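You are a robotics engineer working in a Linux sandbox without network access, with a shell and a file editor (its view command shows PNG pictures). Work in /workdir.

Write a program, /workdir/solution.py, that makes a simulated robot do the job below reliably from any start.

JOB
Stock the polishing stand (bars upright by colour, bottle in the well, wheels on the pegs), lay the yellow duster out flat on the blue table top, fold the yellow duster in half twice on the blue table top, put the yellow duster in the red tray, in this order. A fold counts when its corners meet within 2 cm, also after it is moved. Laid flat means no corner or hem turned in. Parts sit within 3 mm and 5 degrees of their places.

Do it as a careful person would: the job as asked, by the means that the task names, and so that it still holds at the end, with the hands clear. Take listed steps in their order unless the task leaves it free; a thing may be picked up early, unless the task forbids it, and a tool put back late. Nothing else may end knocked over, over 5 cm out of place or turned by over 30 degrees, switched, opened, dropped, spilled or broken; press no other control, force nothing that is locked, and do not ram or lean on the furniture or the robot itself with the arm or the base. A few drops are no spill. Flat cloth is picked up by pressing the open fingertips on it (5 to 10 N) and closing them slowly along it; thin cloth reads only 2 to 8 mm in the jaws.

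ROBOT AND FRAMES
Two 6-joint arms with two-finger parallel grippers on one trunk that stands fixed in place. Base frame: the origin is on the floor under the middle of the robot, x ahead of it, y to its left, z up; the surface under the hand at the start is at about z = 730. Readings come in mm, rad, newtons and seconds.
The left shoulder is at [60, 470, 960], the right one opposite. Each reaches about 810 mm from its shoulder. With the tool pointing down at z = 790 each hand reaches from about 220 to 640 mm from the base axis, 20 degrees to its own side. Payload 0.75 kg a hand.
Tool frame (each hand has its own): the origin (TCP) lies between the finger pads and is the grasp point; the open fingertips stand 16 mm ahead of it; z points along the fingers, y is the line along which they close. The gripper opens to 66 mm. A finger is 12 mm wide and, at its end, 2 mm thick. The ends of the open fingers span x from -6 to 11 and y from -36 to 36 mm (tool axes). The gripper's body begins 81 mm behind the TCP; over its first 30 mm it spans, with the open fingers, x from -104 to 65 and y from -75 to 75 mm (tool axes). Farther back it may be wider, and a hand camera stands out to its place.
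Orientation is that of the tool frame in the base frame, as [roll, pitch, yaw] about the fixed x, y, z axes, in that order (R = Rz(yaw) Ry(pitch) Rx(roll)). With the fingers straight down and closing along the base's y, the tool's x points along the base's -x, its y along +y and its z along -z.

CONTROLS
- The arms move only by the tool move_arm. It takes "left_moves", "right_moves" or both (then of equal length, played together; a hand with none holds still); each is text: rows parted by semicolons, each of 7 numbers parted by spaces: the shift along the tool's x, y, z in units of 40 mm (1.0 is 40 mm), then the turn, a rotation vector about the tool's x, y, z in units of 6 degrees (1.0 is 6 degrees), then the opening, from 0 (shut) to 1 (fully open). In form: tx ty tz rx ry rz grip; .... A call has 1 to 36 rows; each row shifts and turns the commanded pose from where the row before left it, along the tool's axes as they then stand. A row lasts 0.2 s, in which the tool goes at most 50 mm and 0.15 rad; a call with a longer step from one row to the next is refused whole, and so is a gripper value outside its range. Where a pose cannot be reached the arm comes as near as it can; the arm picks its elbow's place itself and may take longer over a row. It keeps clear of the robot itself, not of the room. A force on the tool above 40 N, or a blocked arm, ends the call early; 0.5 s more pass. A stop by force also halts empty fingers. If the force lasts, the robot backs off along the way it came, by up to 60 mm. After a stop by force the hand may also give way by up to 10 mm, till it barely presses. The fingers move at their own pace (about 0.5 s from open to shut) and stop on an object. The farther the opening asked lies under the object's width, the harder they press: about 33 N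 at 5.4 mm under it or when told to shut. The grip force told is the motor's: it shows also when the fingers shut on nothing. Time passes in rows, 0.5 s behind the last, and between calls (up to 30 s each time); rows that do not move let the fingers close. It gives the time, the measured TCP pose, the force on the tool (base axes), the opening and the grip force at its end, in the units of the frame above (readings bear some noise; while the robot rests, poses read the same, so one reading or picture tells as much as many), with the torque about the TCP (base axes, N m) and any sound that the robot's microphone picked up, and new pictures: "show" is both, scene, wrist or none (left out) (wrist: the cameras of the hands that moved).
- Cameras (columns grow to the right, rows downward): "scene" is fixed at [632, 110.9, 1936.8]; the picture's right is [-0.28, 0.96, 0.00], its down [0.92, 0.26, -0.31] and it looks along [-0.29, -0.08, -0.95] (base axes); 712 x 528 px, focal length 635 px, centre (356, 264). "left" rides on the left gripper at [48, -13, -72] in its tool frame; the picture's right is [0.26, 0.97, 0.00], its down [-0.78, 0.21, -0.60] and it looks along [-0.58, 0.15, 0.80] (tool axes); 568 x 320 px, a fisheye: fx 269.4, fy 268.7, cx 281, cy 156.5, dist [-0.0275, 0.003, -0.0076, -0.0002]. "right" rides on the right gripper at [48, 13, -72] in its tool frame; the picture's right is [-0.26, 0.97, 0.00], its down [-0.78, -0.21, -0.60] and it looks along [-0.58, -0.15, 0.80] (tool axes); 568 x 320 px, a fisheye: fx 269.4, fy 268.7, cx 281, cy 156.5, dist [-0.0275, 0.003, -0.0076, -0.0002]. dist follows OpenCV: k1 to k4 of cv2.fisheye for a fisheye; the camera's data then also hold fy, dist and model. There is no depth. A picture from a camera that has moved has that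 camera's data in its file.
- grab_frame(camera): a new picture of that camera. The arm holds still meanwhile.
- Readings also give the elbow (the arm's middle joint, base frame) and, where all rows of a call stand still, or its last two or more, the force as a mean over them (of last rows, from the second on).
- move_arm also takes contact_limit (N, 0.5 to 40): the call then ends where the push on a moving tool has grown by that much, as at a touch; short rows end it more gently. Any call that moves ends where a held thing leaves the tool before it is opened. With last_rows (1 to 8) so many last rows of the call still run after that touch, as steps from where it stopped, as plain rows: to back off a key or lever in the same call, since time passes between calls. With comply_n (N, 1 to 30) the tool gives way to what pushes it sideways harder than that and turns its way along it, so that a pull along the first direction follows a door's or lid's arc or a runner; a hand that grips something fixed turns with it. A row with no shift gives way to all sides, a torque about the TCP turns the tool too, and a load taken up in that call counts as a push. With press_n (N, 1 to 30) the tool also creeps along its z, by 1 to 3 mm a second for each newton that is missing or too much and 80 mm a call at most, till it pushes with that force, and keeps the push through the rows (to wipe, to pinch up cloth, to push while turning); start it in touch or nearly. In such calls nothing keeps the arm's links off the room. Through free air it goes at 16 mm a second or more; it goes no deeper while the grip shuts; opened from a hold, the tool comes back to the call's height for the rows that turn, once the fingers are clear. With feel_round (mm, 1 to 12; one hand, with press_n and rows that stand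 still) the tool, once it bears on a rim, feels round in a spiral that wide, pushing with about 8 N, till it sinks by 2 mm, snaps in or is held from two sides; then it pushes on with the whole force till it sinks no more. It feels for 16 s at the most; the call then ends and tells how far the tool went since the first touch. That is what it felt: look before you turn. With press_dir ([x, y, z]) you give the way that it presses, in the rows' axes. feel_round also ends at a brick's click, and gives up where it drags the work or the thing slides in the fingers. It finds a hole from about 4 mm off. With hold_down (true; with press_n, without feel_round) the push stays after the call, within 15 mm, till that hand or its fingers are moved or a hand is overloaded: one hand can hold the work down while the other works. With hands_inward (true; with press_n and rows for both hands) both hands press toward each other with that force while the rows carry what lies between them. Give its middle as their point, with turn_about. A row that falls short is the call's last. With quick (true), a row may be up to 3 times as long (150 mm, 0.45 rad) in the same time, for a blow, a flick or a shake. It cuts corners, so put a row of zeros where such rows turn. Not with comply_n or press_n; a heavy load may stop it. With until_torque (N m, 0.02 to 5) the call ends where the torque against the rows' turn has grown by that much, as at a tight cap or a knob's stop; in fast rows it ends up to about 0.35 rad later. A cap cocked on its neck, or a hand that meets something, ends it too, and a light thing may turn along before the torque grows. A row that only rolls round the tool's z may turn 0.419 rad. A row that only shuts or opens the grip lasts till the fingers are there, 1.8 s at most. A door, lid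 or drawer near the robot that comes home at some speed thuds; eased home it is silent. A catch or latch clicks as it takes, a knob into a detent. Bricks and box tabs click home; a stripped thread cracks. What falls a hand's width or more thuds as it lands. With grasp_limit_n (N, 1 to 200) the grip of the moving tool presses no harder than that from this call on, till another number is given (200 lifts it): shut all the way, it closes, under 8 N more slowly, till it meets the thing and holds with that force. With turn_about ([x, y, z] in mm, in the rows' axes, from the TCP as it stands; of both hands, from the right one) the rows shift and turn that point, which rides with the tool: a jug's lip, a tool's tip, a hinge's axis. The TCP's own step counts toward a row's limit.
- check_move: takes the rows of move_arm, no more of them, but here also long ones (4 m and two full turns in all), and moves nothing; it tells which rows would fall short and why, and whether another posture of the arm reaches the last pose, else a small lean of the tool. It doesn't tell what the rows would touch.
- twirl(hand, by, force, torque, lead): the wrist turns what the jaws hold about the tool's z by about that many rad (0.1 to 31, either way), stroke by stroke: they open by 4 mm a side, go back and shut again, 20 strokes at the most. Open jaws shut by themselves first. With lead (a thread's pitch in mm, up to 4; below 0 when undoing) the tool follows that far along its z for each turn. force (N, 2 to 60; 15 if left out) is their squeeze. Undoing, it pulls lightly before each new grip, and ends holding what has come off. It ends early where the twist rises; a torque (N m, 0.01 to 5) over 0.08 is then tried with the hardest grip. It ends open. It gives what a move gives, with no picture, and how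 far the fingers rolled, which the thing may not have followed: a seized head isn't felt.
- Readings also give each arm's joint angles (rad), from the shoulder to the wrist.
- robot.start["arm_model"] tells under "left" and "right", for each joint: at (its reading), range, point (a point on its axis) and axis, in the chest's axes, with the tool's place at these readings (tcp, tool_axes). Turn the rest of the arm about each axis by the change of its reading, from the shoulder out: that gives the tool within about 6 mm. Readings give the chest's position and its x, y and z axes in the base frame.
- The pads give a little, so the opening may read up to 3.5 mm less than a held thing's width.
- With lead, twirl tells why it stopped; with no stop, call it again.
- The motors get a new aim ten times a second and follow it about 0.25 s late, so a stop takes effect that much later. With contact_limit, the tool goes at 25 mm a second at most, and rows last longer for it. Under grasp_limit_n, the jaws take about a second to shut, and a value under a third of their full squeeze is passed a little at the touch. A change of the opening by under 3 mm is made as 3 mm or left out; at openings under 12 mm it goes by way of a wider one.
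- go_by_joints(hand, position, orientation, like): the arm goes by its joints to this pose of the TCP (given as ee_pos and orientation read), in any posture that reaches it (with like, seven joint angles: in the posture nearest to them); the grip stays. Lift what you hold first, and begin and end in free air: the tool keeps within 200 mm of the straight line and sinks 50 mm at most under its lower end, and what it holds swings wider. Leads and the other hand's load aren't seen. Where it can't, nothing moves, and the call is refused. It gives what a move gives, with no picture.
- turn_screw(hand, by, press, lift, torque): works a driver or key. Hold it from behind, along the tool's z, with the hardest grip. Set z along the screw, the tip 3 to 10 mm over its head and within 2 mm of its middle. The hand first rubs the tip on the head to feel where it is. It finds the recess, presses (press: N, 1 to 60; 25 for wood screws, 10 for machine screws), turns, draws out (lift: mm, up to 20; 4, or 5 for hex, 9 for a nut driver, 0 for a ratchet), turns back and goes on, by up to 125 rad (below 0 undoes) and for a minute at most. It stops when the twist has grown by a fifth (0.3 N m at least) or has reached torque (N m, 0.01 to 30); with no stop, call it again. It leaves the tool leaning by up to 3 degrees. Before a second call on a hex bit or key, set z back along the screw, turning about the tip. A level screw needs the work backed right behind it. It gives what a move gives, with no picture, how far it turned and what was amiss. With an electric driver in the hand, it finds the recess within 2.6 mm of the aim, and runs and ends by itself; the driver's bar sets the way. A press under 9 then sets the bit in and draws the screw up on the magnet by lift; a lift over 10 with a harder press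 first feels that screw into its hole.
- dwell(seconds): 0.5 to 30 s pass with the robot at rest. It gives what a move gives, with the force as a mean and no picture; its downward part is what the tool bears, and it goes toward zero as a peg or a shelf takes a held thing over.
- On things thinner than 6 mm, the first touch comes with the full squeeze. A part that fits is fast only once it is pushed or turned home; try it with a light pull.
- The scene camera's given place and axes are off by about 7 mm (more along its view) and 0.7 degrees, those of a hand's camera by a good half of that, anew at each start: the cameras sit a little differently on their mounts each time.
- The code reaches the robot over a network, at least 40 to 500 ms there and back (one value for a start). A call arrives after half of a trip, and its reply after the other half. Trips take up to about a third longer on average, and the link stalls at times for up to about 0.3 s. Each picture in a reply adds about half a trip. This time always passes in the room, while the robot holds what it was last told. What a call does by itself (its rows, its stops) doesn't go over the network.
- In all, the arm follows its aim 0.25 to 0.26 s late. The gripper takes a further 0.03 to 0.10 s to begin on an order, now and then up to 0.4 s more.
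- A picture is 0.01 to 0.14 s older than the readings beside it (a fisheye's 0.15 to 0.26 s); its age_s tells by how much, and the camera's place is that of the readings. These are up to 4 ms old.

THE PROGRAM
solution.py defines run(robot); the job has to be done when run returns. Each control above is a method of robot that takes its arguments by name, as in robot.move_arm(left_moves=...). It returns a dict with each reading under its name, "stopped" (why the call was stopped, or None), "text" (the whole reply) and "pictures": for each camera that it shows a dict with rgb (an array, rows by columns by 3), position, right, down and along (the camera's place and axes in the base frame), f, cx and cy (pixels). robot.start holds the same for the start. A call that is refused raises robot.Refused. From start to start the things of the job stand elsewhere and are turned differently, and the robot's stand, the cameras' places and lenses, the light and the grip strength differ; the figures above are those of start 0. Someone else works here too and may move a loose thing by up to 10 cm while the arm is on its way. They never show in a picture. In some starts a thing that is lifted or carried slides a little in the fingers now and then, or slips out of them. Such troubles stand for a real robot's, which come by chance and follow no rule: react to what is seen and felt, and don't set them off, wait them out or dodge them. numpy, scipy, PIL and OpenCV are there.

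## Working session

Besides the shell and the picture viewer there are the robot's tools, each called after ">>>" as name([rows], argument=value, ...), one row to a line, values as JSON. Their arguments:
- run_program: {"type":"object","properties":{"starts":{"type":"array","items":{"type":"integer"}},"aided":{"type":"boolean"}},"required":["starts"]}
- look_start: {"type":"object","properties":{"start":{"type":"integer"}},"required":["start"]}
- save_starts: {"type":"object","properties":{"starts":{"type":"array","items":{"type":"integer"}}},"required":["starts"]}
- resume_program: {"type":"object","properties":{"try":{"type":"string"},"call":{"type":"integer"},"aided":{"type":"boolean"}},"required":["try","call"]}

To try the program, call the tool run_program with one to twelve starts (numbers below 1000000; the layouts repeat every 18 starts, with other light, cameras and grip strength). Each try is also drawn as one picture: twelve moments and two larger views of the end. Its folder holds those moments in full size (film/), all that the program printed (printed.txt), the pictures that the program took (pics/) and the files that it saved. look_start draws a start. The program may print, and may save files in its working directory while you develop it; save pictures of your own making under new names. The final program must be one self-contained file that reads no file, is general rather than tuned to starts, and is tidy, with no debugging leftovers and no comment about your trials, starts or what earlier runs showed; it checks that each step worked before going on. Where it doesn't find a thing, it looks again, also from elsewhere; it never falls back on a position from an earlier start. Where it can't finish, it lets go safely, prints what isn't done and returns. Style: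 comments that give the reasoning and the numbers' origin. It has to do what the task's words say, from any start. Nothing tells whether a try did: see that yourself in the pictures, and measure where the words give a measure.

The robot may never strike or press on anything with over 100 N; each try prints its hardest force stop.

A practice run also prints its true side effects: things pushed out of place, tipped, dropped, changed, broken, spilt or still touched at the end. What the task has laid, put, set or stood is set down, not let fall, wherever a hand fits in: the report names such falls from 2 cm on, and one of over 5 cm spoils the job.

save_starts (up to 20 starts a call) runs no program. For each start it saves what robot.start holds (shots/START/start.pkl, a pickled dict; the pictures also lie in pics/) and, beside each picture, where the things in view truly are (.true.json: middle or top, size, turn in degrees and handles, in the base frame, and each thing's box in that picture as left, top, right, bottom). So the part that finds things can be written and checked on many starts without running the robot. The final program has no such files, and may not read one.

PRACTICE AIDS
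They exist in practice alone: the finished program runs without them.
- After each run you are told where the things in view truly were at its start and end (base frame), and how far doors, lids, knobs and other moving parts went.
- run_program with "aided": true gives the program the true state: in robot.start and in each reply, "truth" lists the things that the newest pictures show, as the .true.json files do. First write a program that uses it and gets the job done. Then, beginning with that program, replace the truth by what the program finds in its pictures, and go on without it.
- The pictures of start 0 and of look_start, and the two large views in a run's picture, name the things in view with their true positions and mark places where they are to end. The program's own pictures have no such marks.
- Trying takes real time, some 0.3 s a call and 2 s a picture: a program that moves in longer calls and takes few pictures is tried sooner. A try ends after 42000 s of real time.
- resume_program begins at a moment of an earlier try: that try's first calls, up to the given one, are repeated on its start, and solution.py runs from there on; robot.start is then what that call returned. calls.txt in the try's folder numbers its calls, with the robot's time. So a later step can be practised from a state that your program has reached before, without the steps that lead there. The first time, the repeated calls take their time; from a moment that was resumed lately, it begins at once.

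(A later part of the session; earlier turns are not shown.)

```bash
cd /workdir && cat src/00_head.py src/60_hands.py
```

```text
"""Stock the polishing stand, spread the duster, fold it twice and put it in the tray.

Lengths are mm, angles rad, poses in the base frame unless a name says otherwise.
"""
import copy
import itertools

import cv2
import numpy as np
from scipy.ndimage import gaussian_filter1d, map_coordinates
from scipy.optimize import least_squares
from scipy.spatial.transform import Rotation

TABLE_Z = 730.0
TABLE_HALF = np.array([240.0, 500.0])
PLATFORM_X, PLATFORM_Z = 182.0, 836.0   # front edge and top of the slab that carries the arms
TIP = 16.0                              # the fingertips stand this far ahead of the TCP
FULL_OPEN = 66.0
UP = np.array([0.0, 0.0, 1.0])
DOWN = np.diag([-1.0, 1.0, -1.0])       # fingers down, closing along y, hand camera on the robot's side
DEG = np.pi / 180


class Failed(Exception):
    """A step could not be done."""


def rot_z(angle):
    c, s = np.cos(angle), np.sin(angle)
    return np.array([[c, -s, 0.0], [s, c, 0.0], [0.0, 0.0, 1.0]])


def rot_y(angle):
    c, s = np.cos(angle), np.sin(angle)
    return np.array([[c, 0.0, s], [0.0, 1.0, 0.0], [-s, 0.0, c]])


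def rot(vector):
    return cv2.Rodrigues(np.asarray(vector, float))[0]


def rotvec(matrix):
    return Rotation.from_matrix(matrix).as_rotvec()


def wrap(angle, period=2 * np.pi):
    return (angle + period / 2) % period - period / 2


def unit(vector):
    return vector / (np.linalg.norm(vector, axis=-1, keepdims=True) + 1e-12)


def norm(vector):
    return np.linalg.norm(vector, axis=-1)


def at(xy, height):
    """The point that lies `height` over the table at xy."""
    return np.array([xy[0], xy[1], TABLE_Z + height])


def hand_turn(yaw, lean=0.0):
    """Tool axes with the jaws level: `lean` swings the fingers from straight down toward heading `yaw`."""
    return rot_z(yaw) @ rot_y(-lean) @ DOWN


class Pose:
    """A rigid placement; `a * b` chains two, `a(points)` carries points into the outer frame."""

    def __init__(self, p=(0.0, 0.0, 0.0), R=np.eye(3)):
        self.p, self.R = np.array(p, float), np.array(R, float)

    def __mul__(self, other):
        return Pose(self(other.p), self.R @ other.R)

    def __call__(self, points):
        return np.asarray(points, float) @ self.R.T + self.p

    def inv(self):
        return Pose(-self.R.T @ self.p, self.R.T)

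    def moved(self, shift, turn=(0.0, 0.0, 0.0)):
        """Shifted, and turned about its own origin, along the outer axes."""
        return Pose(self.p + shift, rot(turn) @ self.R)

    def raised(self, height):
        return Pose(self.p + height * UP, self.R)

    def backed(self, distance):
        """Drawn back along its own z."""
        return Pose(self.p - distance * self.R[:, 2], self.R)

    def toward(self, other, part):
        return self.moved(part * (other.p - self.p), part * rotvec(other.R @ self.R.T))

    @property
    def yaw(self):
        return np.arctan2(self.R[1, 0], self.R[0, 0])


def on_table(x, y, yaw=0.0):
    return Pose((x, y, TABLE_Z), rot_z(yaw))
# ---------------------------------------------------------------- pinching and carrying cloth

PINCH = np.array([TIP_X, 0.0, TIP])     # where the fingertips meet, in the tool frame
SPAN = 36.0                             # the opening with which a pinch begins; from less the cloth slips out
PRESS = 6.0                             # N; with the joints' friction the fingertips then press about 9
TILTS = np.arange(-24, 79, 3) * DEG
# Corner points of what the hand has within the box of its body: bracket, rails, camera, wrist and fingers.
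HAND_SHAPE = np.vstack([box_points(-104, 0, -42, 42, -111, -81), box_points(-28, 28, -75, 75, -111, -81),
                        box_points(30, 72, -34, 34, -110, -61), box_points(-45, 45, -45, 45, -260, -140),
                        box_points(-2, 9, -20, 20, TIP, TIP)])


class Lost(Exception):
    """A hand did not get the duster, or no longer has it."""


def tips_at(point, heading, lean=0.0, pitch=0.0, roll=0.0):
    """A hand with its fingertips at a point, and the ridge in its jaws along `heading`. The fingers swing from
    straight down by `lean` along the ridge, which leaves the jaws level, and then by `pitch` to its left."""
    R = rot(pitch * rot_z(heading)[:, 0]) @ hand_turn(heading, lean) @ rot_z(-roll)
    return Pose(point - R @ PINCH, R)


def reaching(arm, point, heading, least=-np.inf, roll=0.0):
    """Such poses for each of the TILTS in the arm's plane, with no less lean than `least`."""
    off = bearing(arm, point) - heading
    leans = np.maximum(least, np.arcsin(np.sin(TILTS) * np.cos(off)))
    pitches = np.arctan(np.tan(TILTS) * np.sin(off))
    return [tips_at(point, heading, lean, pitch, roll) for lean, pitch in zip(leans, pitches)]


def least_lean(apart):
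    """Hands that face each other have to lean apart by so much, or their brackets meet."""
    return min(36 * DEG, (255 - apart) * 0.22 * DEG)


def tips(arm):
    return arm.pose(PINCH)


def holding(arm):
    return 0.8 < arm.width < 16         # empty jaws read 0, a pinch of the duster 2 and more


def closing(span, step):
    """Openings, one for each row, that shut the jaws slowly. They take no small steps under 12 mm."""
    return np.r_[np.linspace(span, 13, int(span / step) - 1)[1:], 0, 0]


def angle_of(way):
    return np.arctan2(way[1], way[0])


def left_of(way):
    return np.array([-way[1], way[0]])


def bearing(arm, point):
    """The heading from the shoulder to a point: leaning this way lengthens the reach most."""
    return angle_of(point[:2] - arm.shoulder[:2])


def heading_of(pose):
    """The heading that a hand has when it is set upright by the shortest turn."""
    axis = np.cross(pose.R[:, 2], -UP)
    return angle_of(-rot(unit(axis) * np.arctan2(norm(axis), -pose.R[2, 2])) @ pose.R[:, 0])


def hands_gaps(lefts, rights):
    """The gap between the hands for each pair of these poses: the widest slab that fits between them."""
    yaw = angle_of(lefts[0](PINCH) - rights[0](PINCH))
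    normals = np.array([(rot_z(yaw + turn * DEG) @ rot_y(tilt * DEG))[:, 0]
                        for turn in (-30, 0, 30) for tilt in range(-45, 46, 15)]).T
    left, right = (np.array([pose(HAND_SHAPE) for pose in poses]) @ normals for poses in (lefts, rights))
    return (left.min(1)[:, None] - right.max(1)).max(2)


def forearm_gap(arm, pose, other):
    """How near the other hand, at its pose, is to the axis of this arm's forearm."""
    return norm(np.linspace(*arm.joints_at(arm.solve(pose)), 12)[:, None] - other(HAND_BODY)).min()


def paced(stations, speed):
    """One row of numbers for each row of a move through these stations."""
    lengths = np.r_[0, np.cumsum(norm(np.diff(stations, axis=0)) + 1e-3)]
    marks = lengths[-1] * np.r_[0, eased(lengths[-1] / speed)]
    return np.array([np.interp(marks, lengths, column) for column in np.transpose(stations)]).T


def flinging(end, way, start, run, length):
    """The points, one for each row, at which the fingertips fling out what hangs `length` below them, and lay it down.

    Let straight down, its lower end would as likely turn under as not. So the hands go along `way` for half of its
    swing, from `start` to `run` beyond the `end`, and drop as it whips out ahead of them. Then they draw it back, slowly
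    lest it slide on. The numbers are those that opened the worst curled ends in a model of a hanging chain.
    """
    low = 0.54 * length
    swing = [(start, length + 40), (0.47 * start + 0.53 * run, length + 22), (run, length + 40), (run - 32, min(length, low + 122))]
    drag = paced([(run - 46, low), (0.56 * (run - 46), 0.8 * low), (0.24 * (run - 46), 0.45 * low), (8, 24), (0, 9)], 28)
    return [at(end + step * way, height) for step, height in [*swing, *drag]]


class Pincher(Stocker):
    rolls = None                        # by how much each hand, as it pinched, was turned from facing the other

    def carried(self, arm, options, quick_rows):
        """A path through one of each row's poses: it tilts the hand as little and as smoothly as the reach and
        the things around allow. The first row of `options` is where the hand stands."""
        offs = np.array([rotvec(arm.pose.R @ pose.R.T) for pose in options[0]])
        first = np.argmin(norm(offs))
        columns, body = self.obstacles(), hand_points(8)
        change, calm_rows = np.abs(TILTS - TILTS[:, None]), len(options) - 1 - quick_rows
        totals, rows, choices, joints = 9 * change[first], [], [], []
        for k, poses in enumerate(options[1:], 1):
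            askew = rot(offs[first] * max(0.0, 1 - k / max(12, 0.6 * calm_rows)))     # what the hand is turned otherwise goes out on the way
            rows.append([Pose(pose(PINCH) - askew @ pose.R @ PINCH, askew @ pose.R) for pose in poses])
            joints.append(np.array([arm.solve(pose) for pose in rows[-1]]))
            rooms = np.minimum(joints[-1] - arm.low, arm.high - joints[-1]).min(1)
            gaps = np.array([min(columns.clearance(pose(body)), pose(HAND_BODY)[:, 2].min() - TABLE_Z) for pose in rows[-1]])
            steps = change + 99 * (change > (7 if k <= calm_rows else 19) * DEG)
            if k > calm_rows:           # a joint turns 0.4 rad in a row; for more, the row lasts longer
                steps = steps + 20 * (np.abs(joints[-1][:, None] - joints[-2]).max(2) - 0.36).clip(0)
            choices.append((totals + steps).argmin(1))
            totals = (totals + steps).min(1) + 0.3 * np.abs(TILTS) + 100 * (0.05 - rooms).clip(0) + 0.3 * (15 - gaps).clip(0)
        path, k = [], totals.argmin()
        for poses, choice in zip(rows[::-1], choices[::-1]):
            path.insert(0, poses[k])
            k = choice[k]
        gap, room = min(columns.clearance(pose(body)) for pose in path), min(arm.room(pose) for pose in path)  # dbg
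        if gap < 8 or room < 0: note("CARRY TIGHT", arm.name, gap, room)  # dbg
        return path

    def carry(self, arm, points, heading=None, speed=22.0, fling=()):
        """Take the fingertips through the points, and then through those of a `fling`, one in each row.
        By the last of the former the hand is turned to `heading`, or else in line with the arm."""
        points = paced([tips(arm), *points], speed)
        near, far = bearing(arm, points[0]), bearing(arm, points[-1])
        headings = np.linspace(near + wrap(heading_of(arm.pose) - near),
                               far + (0.0 if heading is None else wrap(heading - far)), len(points))
        rows = [*zip(points, headings), *((point, headings[-1]) for point in fling)]
        self.bear({arm: self.carried(arm, [reaching(arm, *row) for row in rows], len(fling))}, len(fling))

    def carry_both(self, middles, apart, speed=22.0, toe=0.0, fling=(), yaw=0.0):
        """The same for the middle between both hands' fingertips. By the second point the hands are so far apart
        and side by side, facing `yaw`. With `toe` they turn the ends of what they hold away from the robot."""
        left, right = tips(self.left), tips(self.right)
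        undone = np.maximum(0.0, 1 - np.arange(len(middles) + 1) / 2)
        yaws, spans = yaw + undone * wrap(angle_of(left - right) - np.pi / 2 - yaw), apart + undone * (norm(left - right) - apart)
        stations = [*paced(np.c_[[(left + right) / 2, *middles], 200 * yaws, spans], speed),     # a turn counts 200 mm a rad
                    *((*point, 0.0, apart) for point in fling)]
        paths = {arm: self.carried(arm, [
            reaching(arm, (x, y, z) + side * span / 2 * rot_z(turn / 200)[:, 1], turn / 200 - side * np.pi / 2,
                     least_lean(span), self.rolls[arm.name] - side * toe) for x, y, z, turn, span in stations], len(fling))
            for arm, side in zip(self.arms, (1, -1))}
        gap = min(hands_gaps([a], [b]).min() for a, b in zip(*paths.values()))  # dbg
        if gap < 10: note("HANDS TIGHT", gap)  # dbg
        self.bear(paths, len(fling))

    def bear(self, paths, quick_rows=0):
        """Play paths, their last rows in a quick call, and make sure that the hands still hold."""
        count = len(next(iter(paths.values()))) - quick_rows
        for part, options in [(slice(count), {})] + [(slice(count, None), {"quick": True})] * (quick_rows > 0):
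            if self.play({arm: path[part] for arm, path in paths.items()}, **options):
                raise Lost
            self.check_hold(*paths)

    def check_hold(self, *arms):
        if not all(holding(arm) for arm in arms):
            raise Lost

    def pinch_options(self, arm, spot, along, turns, span):
        """(cost, pose) for the ways to pinch at a spot, with the ridge turned from the direction `along` by
        one of `turns`. Upright and unturned is best."""
        columns, points, ahead = self.obstacles(), hand_points(span), bearing(arm, spot)
        options = []
        for turn, flip in itertools.product(np.multiply(turns, DEG), (0, np.pi)):
            heading = angle_of(along) + turn + flip
            off = abs(wrap(heading - ahead))
            for lean in np.arange(-36, 37, 6) * DEG if off < 150 * DEG else ():
                pose = tips_at(at(spot, 0), heading, lean)
                if min(arm.room(pose), arm.room(hovering(pose, 75))) > 0.02:
                    gap = min(columns.clearance(pose(points)), columns.clearance(hovering(pose, 75)(points)))
                    if gap > 4:
                        options.append((1.5 * abs(lean) + lean ** 2 + abs(turn) + 0.25 * off - min(gap, 20) / 20, pose))
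        return options

    def pinch_pose(self, arm, spot, along, turns=(0,), span=SPAN):
        """The best of those poses, or None."""
        options = self.pinch_options(arm, spot, along, turns, span)
        return min(options, key=lambda option: option[0], default=(0, None))[1]

    def best_pair(self, lefts, rights):
        """Of both hands' options, the cheapest pair (cost, left pose, right pose) that leaves room between the
        hands, and with which the wrists can turn till the hands are side by side; or None."""
        if not lefts or not rights:
            return None
        turn = wrap(np.pi / 2 - angle_of(lefts[0][1](PINCH) - rights[0][1](PINCH)))
        costs = [np.array([cost + 99 * (abs(wrap(heading_of(pose) - bearing(arm, pose.p)) + turn) > 145 * DEG)
                           for cost, pose in options]) for arm, options in zip(self.arms, (lefts, rights))]
        lefts, rights = ([pose for _, pose in options] for options in (lefts, rights))
        totals = costs[0][:, None] + costs[1] + 99 * (hands_gaps(lefts, rights) < 15) + abs(turn) / 2
        for i, k in zip(*np.unravel_index(totals.argsort(axis=None), totals.shape)):
            if totals[i, k] > 50 or abs(turn) > 112 * DEG:
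                return None
            # Closer than 65 mm the robot takes the arms to meet.
            if min(forearm_gap(self.left, lefts[i], rights[k]), forearm_gap(self.right, rights[k], lefts[i])) > 70:
                return totals[i, k], lefts[i], rights[k]
        return None

    def pinch_both(self, left, right, span=SPAN, together=False):
        """Pinch at both poses, the nearer one first, since the other arm reaches over it. Returns their distance.

        Closing `together`, both hands press before either draws the duster out of shape.
        """
        facing = angle_of(left(PINCH) - right(PINCH))
        self.rolls = {"left": heading_of(left) - facing - np.pi, "right": heading_of(right) - facing}
        for arm, pose in sorted(zip(self.arms, (left, right)), key=lambda pair: pair[1].p[0]):
            if together:
                self.touch(arm, pose, span, PRESS)
            else:
                self.pinch(arm, pose, span)
        if together:
            widths = closing(span, 5)
            if self.hold_still({arm: widths for arm in self.arms}, len(widths), grasp_limit_n=200):
                self.hold_still({arm: 0 for arm in self.arms}, 2)       # the ridge shifting in the jaws can stop them
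            note("pinched both", self.left.width, self.right.width)
            self.check_hold(*self.arms)
        return norm(tips(self.left) - tips(self.right))

    def touch(self, arm, pose, span, force):
        """Come down on the table at a pose, the fingers `span` apart."""
        if pose is None:
            raise Lost
        self.fly(arm, hovering(pose, 75), opening=span)
        self.go(arm, hovering(pose, 18), speed=15)
        self.play({arm: [pose.raised(9)]})
        self.press(arm, force, 8)
        note("pressed", arm.name, tips(arm), arm.pose.p - pose.p, arm.force, "heading", heading_of(pose) / DEG, "lean", np.arccos(min(1, -pose.R[2, 2])) / DEG)

    def stroke(self, arm, path, widths, force):
        """Go through a path on the table while the fingertips keep pressing."""
        self.play({arm: path}, {arm: widths}, pressing=True, press_n=force, press_dir=list(arm.aim_R.T @ -UP), grasp_limit_n=200)

    def pinch(self, arm, pose, span=SPAN):
        """Press the open fingertips on the table at a pose and close them."""
        self.touch(arm, pose, span, PRESS)
        widths = closing(span, 6)
        self.stroke(arm, [arm.pose] * len(widths), widths, PRESS)
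        note("pinched", arm.name, arm.pose.p - pose.p, arm.force, arm.width)
        self.check_hold(arm)

    def let_go(self, *arms):
        self.hold_still({arm: 24.0 for arm in arms}, 2)
        self.play({arm: line(arm.pose, hovering(arm.pose, FLIGHT), 15) for arm in arms})
```

```bash
cd /workdir && cat src/70_duster.py
```

```text
# ---------------------------------------------------------------- spreading the duster
#
# The duster keeps a crease wherever it is bent back sharply. So a corner that may be turned in is never
# pinched, and the piece in the jaws, which can't turn over, always goes in front when the duster is laid.

X, Y = np.eye(2)
# A hem is pinched with one finger on the bare table, so that no strip is left over that could turn under.
HEM_DEPTH, HEM_END = SPAN / 2 - 3.5, 15.0
HANG = SIDE - 14                        # of the duster below two such pinches
TRAIL = SIDE * 2 ** 0.5 - 28            # and below one such pinch
LAYER = 2.5                             # the duster's thickness
LONG_GRIP = 185.0                       # hands farther apart than this lean little, and hold most of a hem
OPEN_SHARE = 0.72                       # a duster that covers more of its area can't be lying double
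TOE = 15 * DEG                          # bows the hanging duster so that its lower corners point away from the robot


class Spreader(Pincher):
    true_hem = X                        # the direction from the hem that the last lay left free, into the duster
    moves_left = 90                     # it takes about ten to spread it, but luck varies widely

    @property
    def lane(self):
        """From where to where along y the table is free between stand and tray."""
        return self.stand(box_points(*STAND_BOX))[:, 1].max(), self.tray(TRAY)[:, 1].min()

    @property
    def bed(self):
        """The middle of the duster's place: in that lane, as near as platform and table allow."""
        near = max(PLATFORM_X + 84, self.table.p[0] - TABLE_HALF[0] + 20)
        # The right arm runs out of reach when the table stands far to the left, so keep to the stand's side.
        return np.array([near + SIDE / 2, min(self.lane[0] + SIDE / 2 + 34, np.mean(self.lane))])

    @property
    def farthest(self):
        """How far ahead the fingertips may go, for the rails on the wall."""
        return self.table.p[0] + TABLE_HALF[0] - 46

    def duster(self, height=2.0):
        """The duster's outline in a new picture from above."""
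        for _ in range(3):
            view = self.look()
            cloth = cloth_in(view, height)
            if cloth:
                self.find_tray(view)
                return cloth
        raise Lost

    def within_reach(self, middle, apart, toe=0.0):
        """Whether both hands, side by side, can hold the duster so far apart about this point."""
        columns, body = self.obstacles(), hand_points(8)
        return all(any(arm.room(pose) > 0.08 and columns.clearance(pose(body)) > 10 and pose(HAND_BODY)[:, 2].min() > TABLE_Z + 15
                       for pose in reaching(arm, middle + side * apart / 2 * np.r_[Y, 0], -side * np.pi / 2,
                                            least_lean(apart), self.rolls[arm.name] - side * toe))
                   for arm, side in zip(self.arms, (1, -1)))

    def hem_grip(self, cloth, hem, exact, deeper=0.0, away=False):
        """Both hands' poses as far apart on a hem as they can get, or None. With the hands side by side the
        hem faces the robot, or else `away` from it. An `exact` grip has both corners with the ridges along the hem."""
        stations = [HEM_END, hem.length - HEM_END]
        if not exact:
            stations += [station for trim in (20, 45, 70) for station in (HEM_END + trim, hem.length - HEM_END - trim)
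                         if hem.length - trim > LONG_GRIP + 2 * HEM_END]
        options, grips = {}, []
        for arm, station in itertools.product(self.arms, stations):
            at_corner = station < 30 or hem.whole and station > hem.length - 30
            spot = cloth.nearest(hem.start + station * hem.way) + (HEM_DEPTH + deeper) * hem.inward
            turns = (-10, 0, 10) if exact else (-10, 0, 10, 80, 90, 100) if at_corner else (-20, -10, 0, 10, 20, 70, 90, 110)
            options[arm, station] = self.pinch_options(arm, spot, hem.way, turns, SPAN)
        for left, right in itertools.permutations(stations, 2):
            if (abs(left - right) > min(LONG_GRIP, hem.length - 2 * HEM_END - 1)
                    and (cross(hem.inward, hem.way) * (left - right) < 0) == away):
                pair = self.best_pair(options[self.left, left], options[self.right, right])
                if pair:
                    grips.append((pair[0] - abs(left - right) / 20, *pair[1:]))
        return min(grips, key=lambda grip: grip[0])[1:] if grips else None

    def take_hem(self, hem, grip):
        """Pinch a hem. Returns how far apart to hold the hands, the y for their middle that keeps the duster
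        in its lane, and how long it hangs."""
        note("HEM", hem.start, hem.end, hem.chance, hem.doubt)
        apart = self.pinch_both(*grip) - 5
        spare = max(0.0, SIDE - 2 * HEM_END - apart)        # of the held hem, beyond the second hand
        corner_right = norm(tips(self.right)[:2] - hem.start) < hem.length / 2
        self.true_hem = X if spare > 0.8 * SIDE or hem.whole else Y if corner_right else -Y
        return apart, self.bed[1] - spare * (0.45 if corner_right else 0.0), np.hypot(HANG, 0.7 * spare)

    def fling(self, points, apart, toe=0.0):
        """Lift what both hands hold to the first of the points, take it through the others and let go."""
        here, start = (tips(self.left) + tips(self.right))[:2] / 2, points[0]
        via = at((2 * here + start[:2]) / 3, 0.5 * (start[2] - TABLE_Z))
        self.carry_both([via, start - 45 * UP, start], apart, toe=toe, fling=points[1:])
        self.let_go(*self.arms)

    def lay_back(self, hem, grip):
        """Take the duster by a hem that faces the robot, and lay it on its place from the far edge to the near one."""
        apart, y, length = self.take_hem(hem, grip)
        end, toe = np.array([self.bed[0] - SIDE / 2 + 30, y]), TOE * (apart > LONG_GRIP)
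        run = min(265.0, self.farthest - 70 - end[0])
        while run > 200 and not self.within_reach(at(end + run * X, length + 40), apart, toe):
            run -= 5
        note("run", run, apart)
        self.fling(flinging(end, X, run - 230, run, length), apart, toe)

    def lay_forward(self, hem, grip, away):
        """Take the duster by a hem and lay it so that the opposite hem lies before the robot.

        If the held hem faces the robot, this turns the duster over, and that hem is laid back on top of it.
        """
        apart, y, length = self.take_hem(hem, grip)
        end = np.array([self.bed[0] + SIDE / 2, y])
        start = max(0.0, end[0] - self.farthest + 30)
        while start < 80 and not self.within_reach(at(end - start * X, length + 40), apart):
            start += 5
        points = flinging(end, -X, start, 205, length)
        limit = end[0] - (0 if away else 95)
        while len(points) > 5 and not (points[-1][0] <= limit and self.within_reach(points[-1], apart)
                                       and self.within_reach(at(points[-1], 14), apart) | (not away)):
            points.pop()
        x, height = points[-1][0], points[-1][2] - TABLE_Z
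        rest = [(x, 14)] if away else [(x, 0.7 * height), (x - 20, 0.4 * height), (x - 55, 26), (x - 80, 13)]
        note("run", start, apart, x, height)
        if height > 14:
            points += list(paced([points[-1], *(at((x, y), height) for x, height in rest)], 24))[1:]
        self.true_hem = X
        self.fling(points, apart)

    def facing(self, cloth, hem):
        """The turn, and the place for the duster's middle, that bring a hem before both hands; or None."""
        angle = -angle_of(hem.inward)
        outline, ends = ((points - cloth.middle) @ rot_z(angle)[:2, :2].T for points in (cloth.outline, np.array([hem.start, hem.end])))
        near = self.bed[0] - SIDE / 2 + 8 if hem.length > LONG_GRIP else PLATFORM_X + 135     # close hands lean apart
        goal = np.array([min(near - ends[0, 0], self.farthest + 10 - outline[:, 0].max()), self.lane[0] + 28 - outline[:, 1].min()])
        reach = norm(goal + ends - self.right.shoulder[:2]).min()
        fits = goal[1] + outline[:, 1].max() < self.lane[1] + 10 and reach < 665 and abs(angle) < 75 * DEG    # more crumples it
        return (angle, goal) if fits and (abs(angle) > 10 * DEG or norm(goal - cloth.middle) > 12) else None

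    def slide(self, cloth, angle, goal):
        """Press both open fingertips on the duster's middle, and turn and shift it on the table."""
        arm, parts = self.left, eased(max(abs(angle) / 0.1, norm(goal - cloth.middle) / 8))
        heading = bearing(arm, (goal + cloth.middle) / 2) - angle / 2
        for lean in np.arange(0, 37, 9) * DEG:
            path = [tips_at(at(cloth.middle + part * (goal - cloth.middle), 0), heading + part * angle, lean) for part in [0, *parts]]
            if min(arm.room(pose) for pose in [hovering(path[0], 75), *path]) > 0.02:
                break
        note("SLIDE", angle / DEG, cloth.middle, goal)
        self.touch(arm, path[0], FULL_OPEN, 4)
        self.stroke(arm, [pose.raised(tips(arm)[2] - TABLE_Z) for pose in path[1:]], FULL_OPEN, 4)
        self.go(arm, hovering(arm.pose, FLIGHT), speed=15)
        self.true_hem = X

    def trail(self, cloth, deeper, repeats):
        """Hang the duster from one of its tips, which untangles it, and lay it out from there."""
        # It folds most easily along its threads, and those run with the hems.
        places = [(-corner.inward, [(corner.point + (HEM_END + deeper) * leg + (HEM_DEPTH + deeper) * unit(other - other @ leg * leg), leg)
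                                    if corner.angle > 70 * DEG else (corner.inside(28 + deeper), leg)
                                    for leg, other in itertools.permutations(corner.legs)])
                  for corner in sorted(cloth.corners(), key=lambda corner: -corner.chance)]
        skip = max(0, repeats - 1) % 3          # taken by the same tip again, it falls the same way
        places = places[skip:] + places[:skip]
        for arm, (out, spots) in itertools.product(self.arms, places + [(X, [(cloth.middle, X), (cloth.middle, Y)])]):
            options = [option for spot, way in spots for option in self.pinch_options(arm, spot, way, (-10, 0, 10), SPAN + deeper)]
            if options:
                break
        # The tip is to go in front, and the wrist has to be able to turn it there.
        turn = self.trail_course() - angle_of(out)
        pose = min(options, key=lambda option: option[0] + abs(wrap(heading_of(option[1]) + turn + 45 * DEG)), default=(0, None))[1]
        self.pinch(arm, pose, SPAN + deeper)
        if arm is self.left:
            self.lay_trail(-45 * DEG + np.clip(wrap(heading_of(pose) + turn + 45 * DEG), -0.8, 0.8))
        else:                           # only fetch it
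            self.carry(arm, [tips(arm) + 380 * UP, at(self.bed - (60, 60), 380)])

    def trail_course(self):
        return max(42 * DEG, np.arccos(min(1.0, (self.farthest - 75 - PLATFORM_X - 130) / TRAIL)))

    def lay_trail(self, heading):
        """Lay what the left hand holds from the near right to the far left. What hangs lowest is always one of
        the duster's own corners, and that comes to lie before both hands."""
        arm, way = self.left, rot_z(self.trail_course())[:2, 0]
        end = np.array([PLATFORM_X + 130, self.bed[1] - 145]) + TRAIL * way
        start, *points = flinging(end, -way, TRAIL - 240, TRAIL - 10, TRAIL + 15)
        self.carry(arm, [at(tips(arm), max(200, tips(arm)[2] - TABLE_Z)), start - 40 * UP, start], heading, fling=points)
        self.let_go(arm)
        self.true_hem = X

    def pinning(self, point, level, way, width, step):
        """The pose with one fingertip at a point and the other `width` away along `way`, lower by `step`.
        Without that step the hand has the axes `level`."""
        R = rot(np.arctan(step / max(width, 25)) * np.cross(UP, np.r_[way, 0])) @ level
        return Pose(point - R @ PINCH + R[:, 1] * np.sign(R[:2, 1] @ way) * width / 2, R)

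    def unroll(self, spot, way, lead, thickness, turns=(0, -15, 15)):
        """Set the shut jaws down `lead` mm before a spot and slide them there. Then one fingertip pins the duster,
        and the other, a layer higher, strokes on along `way`."""
        options = [(*option, arm) for arm in self.arms
                   for option in self.pinch_options(arm, spot + 33 * way, left_of(way), turns, FULL_OPEN)]
        for _, level, arm in sorted(options, key=lambda option: option[0]):
            along = unit(level.R[:2, 1]) * np.sign(level.R[:2, 1] @ way)
            pin = spot + 25 * (way - along)
            first, last = (self.pinning(at(point, thickness), level.R, along, 0, -LAYER) for point in (pin - lead * along, pin))
            if min(arm.room(first), arm.room(hovering(first, 75))) > 0.02:
                self.park(self.other(arm))
                self.fly(arm, hovering(first, 75), opening=0)
                self.go(arm, first.raised(4), last.raised(4), speed=10)
                self.press(arm, 4, 4 + thickness)
                pin, widths = tips(arm), np.linspace(13, FULL_OPEN, 11)
                self.stroke(arm, [self.pinning(pin, level.R, along, width, -LAYER) for width in widths], widths, 4)
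                note("unroll", arm.name, pin - (0, 0, 730), tips(arm) - pin)
                self.go(arm, hovering(arm.pose, FLIGHT), speed=15)
                return
        note("unroll out of reach")

    def iron(self, cloth, corners):
        """Open corners that are turned onto the duster."""
        middle = cloth.quad().mean(0)
        for corner in corners:
            out, short = unit(corner - middle), norm(cloth.nearest(corner) - corner)
            note("IRON", corner, short)
            # The corner's tip lies twice as far in as its fold.
            self.unroll(corner - (2 * short + 15) * out, out, 0, LAYER, range(-45, 46, 15))

    def put_down(self, arm):
        """Lay what one hand holds on the duster's place, clear of stand and tray, and let go."""
        end = self.bed - (SIDE / 2 - 30, 95)
        try:
            if holding(arm) and tips(arm)[2] > TABLE_Z + 60:
                if arm is self.left:
                    return self.lay_trail(None)
                self.carry(arm, [at(end + step * X, height) for step, height in ((190, 300), (120, 220), (20, 60), (0, 12))],
                           heading_of(arm.pose))
        except Lost:
            pass
        self.let_go(arm)

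    def release(self):
        """Put down whatever the hands hold, and take them out of the picture. The left has more reach and goes last."""
        if holding(self.left) and self.right.width < 16:
            self.let_go(self.right)
            self.park(self.right)
        for arm in sorted(self.arms, key=holding):
            if arm.width < 16:
                self.put_down(arm)
            self.park(arm)

    def likely_hems(self, cloth, last, sheet):
        """The hems worth pinching after the lay `last`, the most promising first."""
        opened = cloth.area > OPEN_SHARE * SIDE ** 2
        # Where that lay should have left a true hem, it may look less like one.
        trust = {"O": 0.6, "F": 0.6, "W": 0.2}.get(last, 0.0)
        # If the duster has come out short, the hem that was held is the one that lies turned in.
        suspect = opened and last in ("W", "L") and not (sheet and cloth.frame()[2][0] > SIDE - 8)

        def merit(hem):
            place = -1 if suspect and hem.inward[0] > 0.7 else hem.inward @ (self.true_hem * (not suspect, 1))
            return 2 * place + 4 * hem.chance + 3 * hem.whole + min(hem.length, SIDE - 10) / 12 - max(hem.doubt, 2.5)

        # On an open duster any long hem is a better bet than to begin anew.
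        hems = [hem for hem in (cloth.sides() if sheet else cloth.hems()) if opened and hem.length > LONG_GRIP
                or hem.chance + trust * (hem.inward @ self.true_hem > 0.5) > 0.58]
        return sorted(hems, key=merit, reverse=True)

    def next_move(self, cloth, done):
        """A letter for the move that the duster needs next, and that move. `done` has the letters so far:
        Trail, Walk along a part of a hem, Lay by a whole hem, Forward, Over, Iron, Rotate, and ! where one failed."""
        failures, share = done[-6:].count("!"), cloth.area / SIDE ** 2
        lays = "".join(letter for letter in done.split("T")[-1] if letter in "WLFO")
        opened, turned, deeper = share > OPEN_SHARE, lays.endswith(("O", "F")), 3.0 * (failures % 3)
        anew = "T", lambda: self.trail(cloth, 2 * deeper, done[len(done.rstrip("T!")):].count("T"))
        # A duster that lies double passes for a smaller one, and a lay by its corners only clamps the layers.
        doubled = lays.endswith("LL") and not opened
        if not (done or opened) or doubled or len(lays) + failures >= (14 if opened or turned else 7 if share > 0.6 else 4):
            return anew
        sheet = share > 0.85 and cloth.square()
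        if (sheet or turned) and not done.endswith("I"):
            corners = [corner for corner, short in zip(cloth.quad(), cloth.shortfalls())
                       if BLUNT <= short < 45 and (sheet or corner[0] < cloth.middle[0])]
            if corners:
                return "I", lambda: self.iron(cloth, corners)
        # A corner that ironing hasn't opened is turned under. If a fling doesn't free it, it has to come on top.
        since = done.replace("O", "T").split("T")[-1]
        over = sheet and since.count("LI") + since.count("WI") > 1
        hems = self.likely_hems(cloth, lays[-1:], sheet)
        for hem in hems:
            for away, exact in itertools.product((False, True), (True, False) if hem.whole else (False,)):
                if away and not (hem.whole or opened and hem.length > LONG_GRIP + 2 * HEM_END):
                    continue
                grip = self.hem_grip(cloth, hem, exact, deeper, away)
                if grip and (away or over):
                    return "F" if away else "O", lambda: self.lay_forward(hem, grip, away)
                if grip:
                    return "L" if hem.whole else "W", lambda: self.lay_back(hem, grip)
                if hem.whole and not exact and hem.inward[0] > 0.8 and not done.endswith("R") and self.facing(cloth, hem):
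                    return "R", lambda: self.slide(cloth, *self.facing(cloth, hem))
        for hem in hems if "R" not in done[-2:] else ():
            if self.facing(cloth, hem):
                return "R", lambda: self.slide(cloth, *self.facing(cloth, hem))
        return anew

    def spread(self):
        """Lay the duster out flat. Returns its outline.

        Trailed, it shows a corner with a stretch of its hems. Held there and at a point of one hem, it hangs
        with that corner's other hem free, and so that shows whole when it is laid. By that it is laid out.
        """
        done = ""
        while self.moves_left > 0:
            self.moves_left -= 1
            try:
                cloth = self.duster()
                cloth_truth(self, "SPREAD?")
                note("RECT", cloth.frame()[2], cloth.shortfalls(), cloth.area ** .5, [(round(float(k.doubt), 1), round(float(k.chance), 1)) for k in cloth.corners() if k.doubt < 4.5], [(round(h.length), h.whole) for h in cloth.hems()])
                self.done = done  # dbg
                checkpoint(self)
                # A corner that has been ironed open stands up a little, and so looks shorter.
                if cloth.flat(BLUNT + 4 * done.endswith("I")):
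                    note("FLAT")
                    return cloth
                letter, move = self.next_move(cloth, done)
                done += letter
                note("DOING", done)
                move()
            except Lost:
                done += "!"
                note("LOST", done, [l.split(", in ")[1] for l in traceback.format_exc().split("\n") if ", in " in l][1:])
            self.release()
        raise Failed("the duster could not be laid out flat")
```

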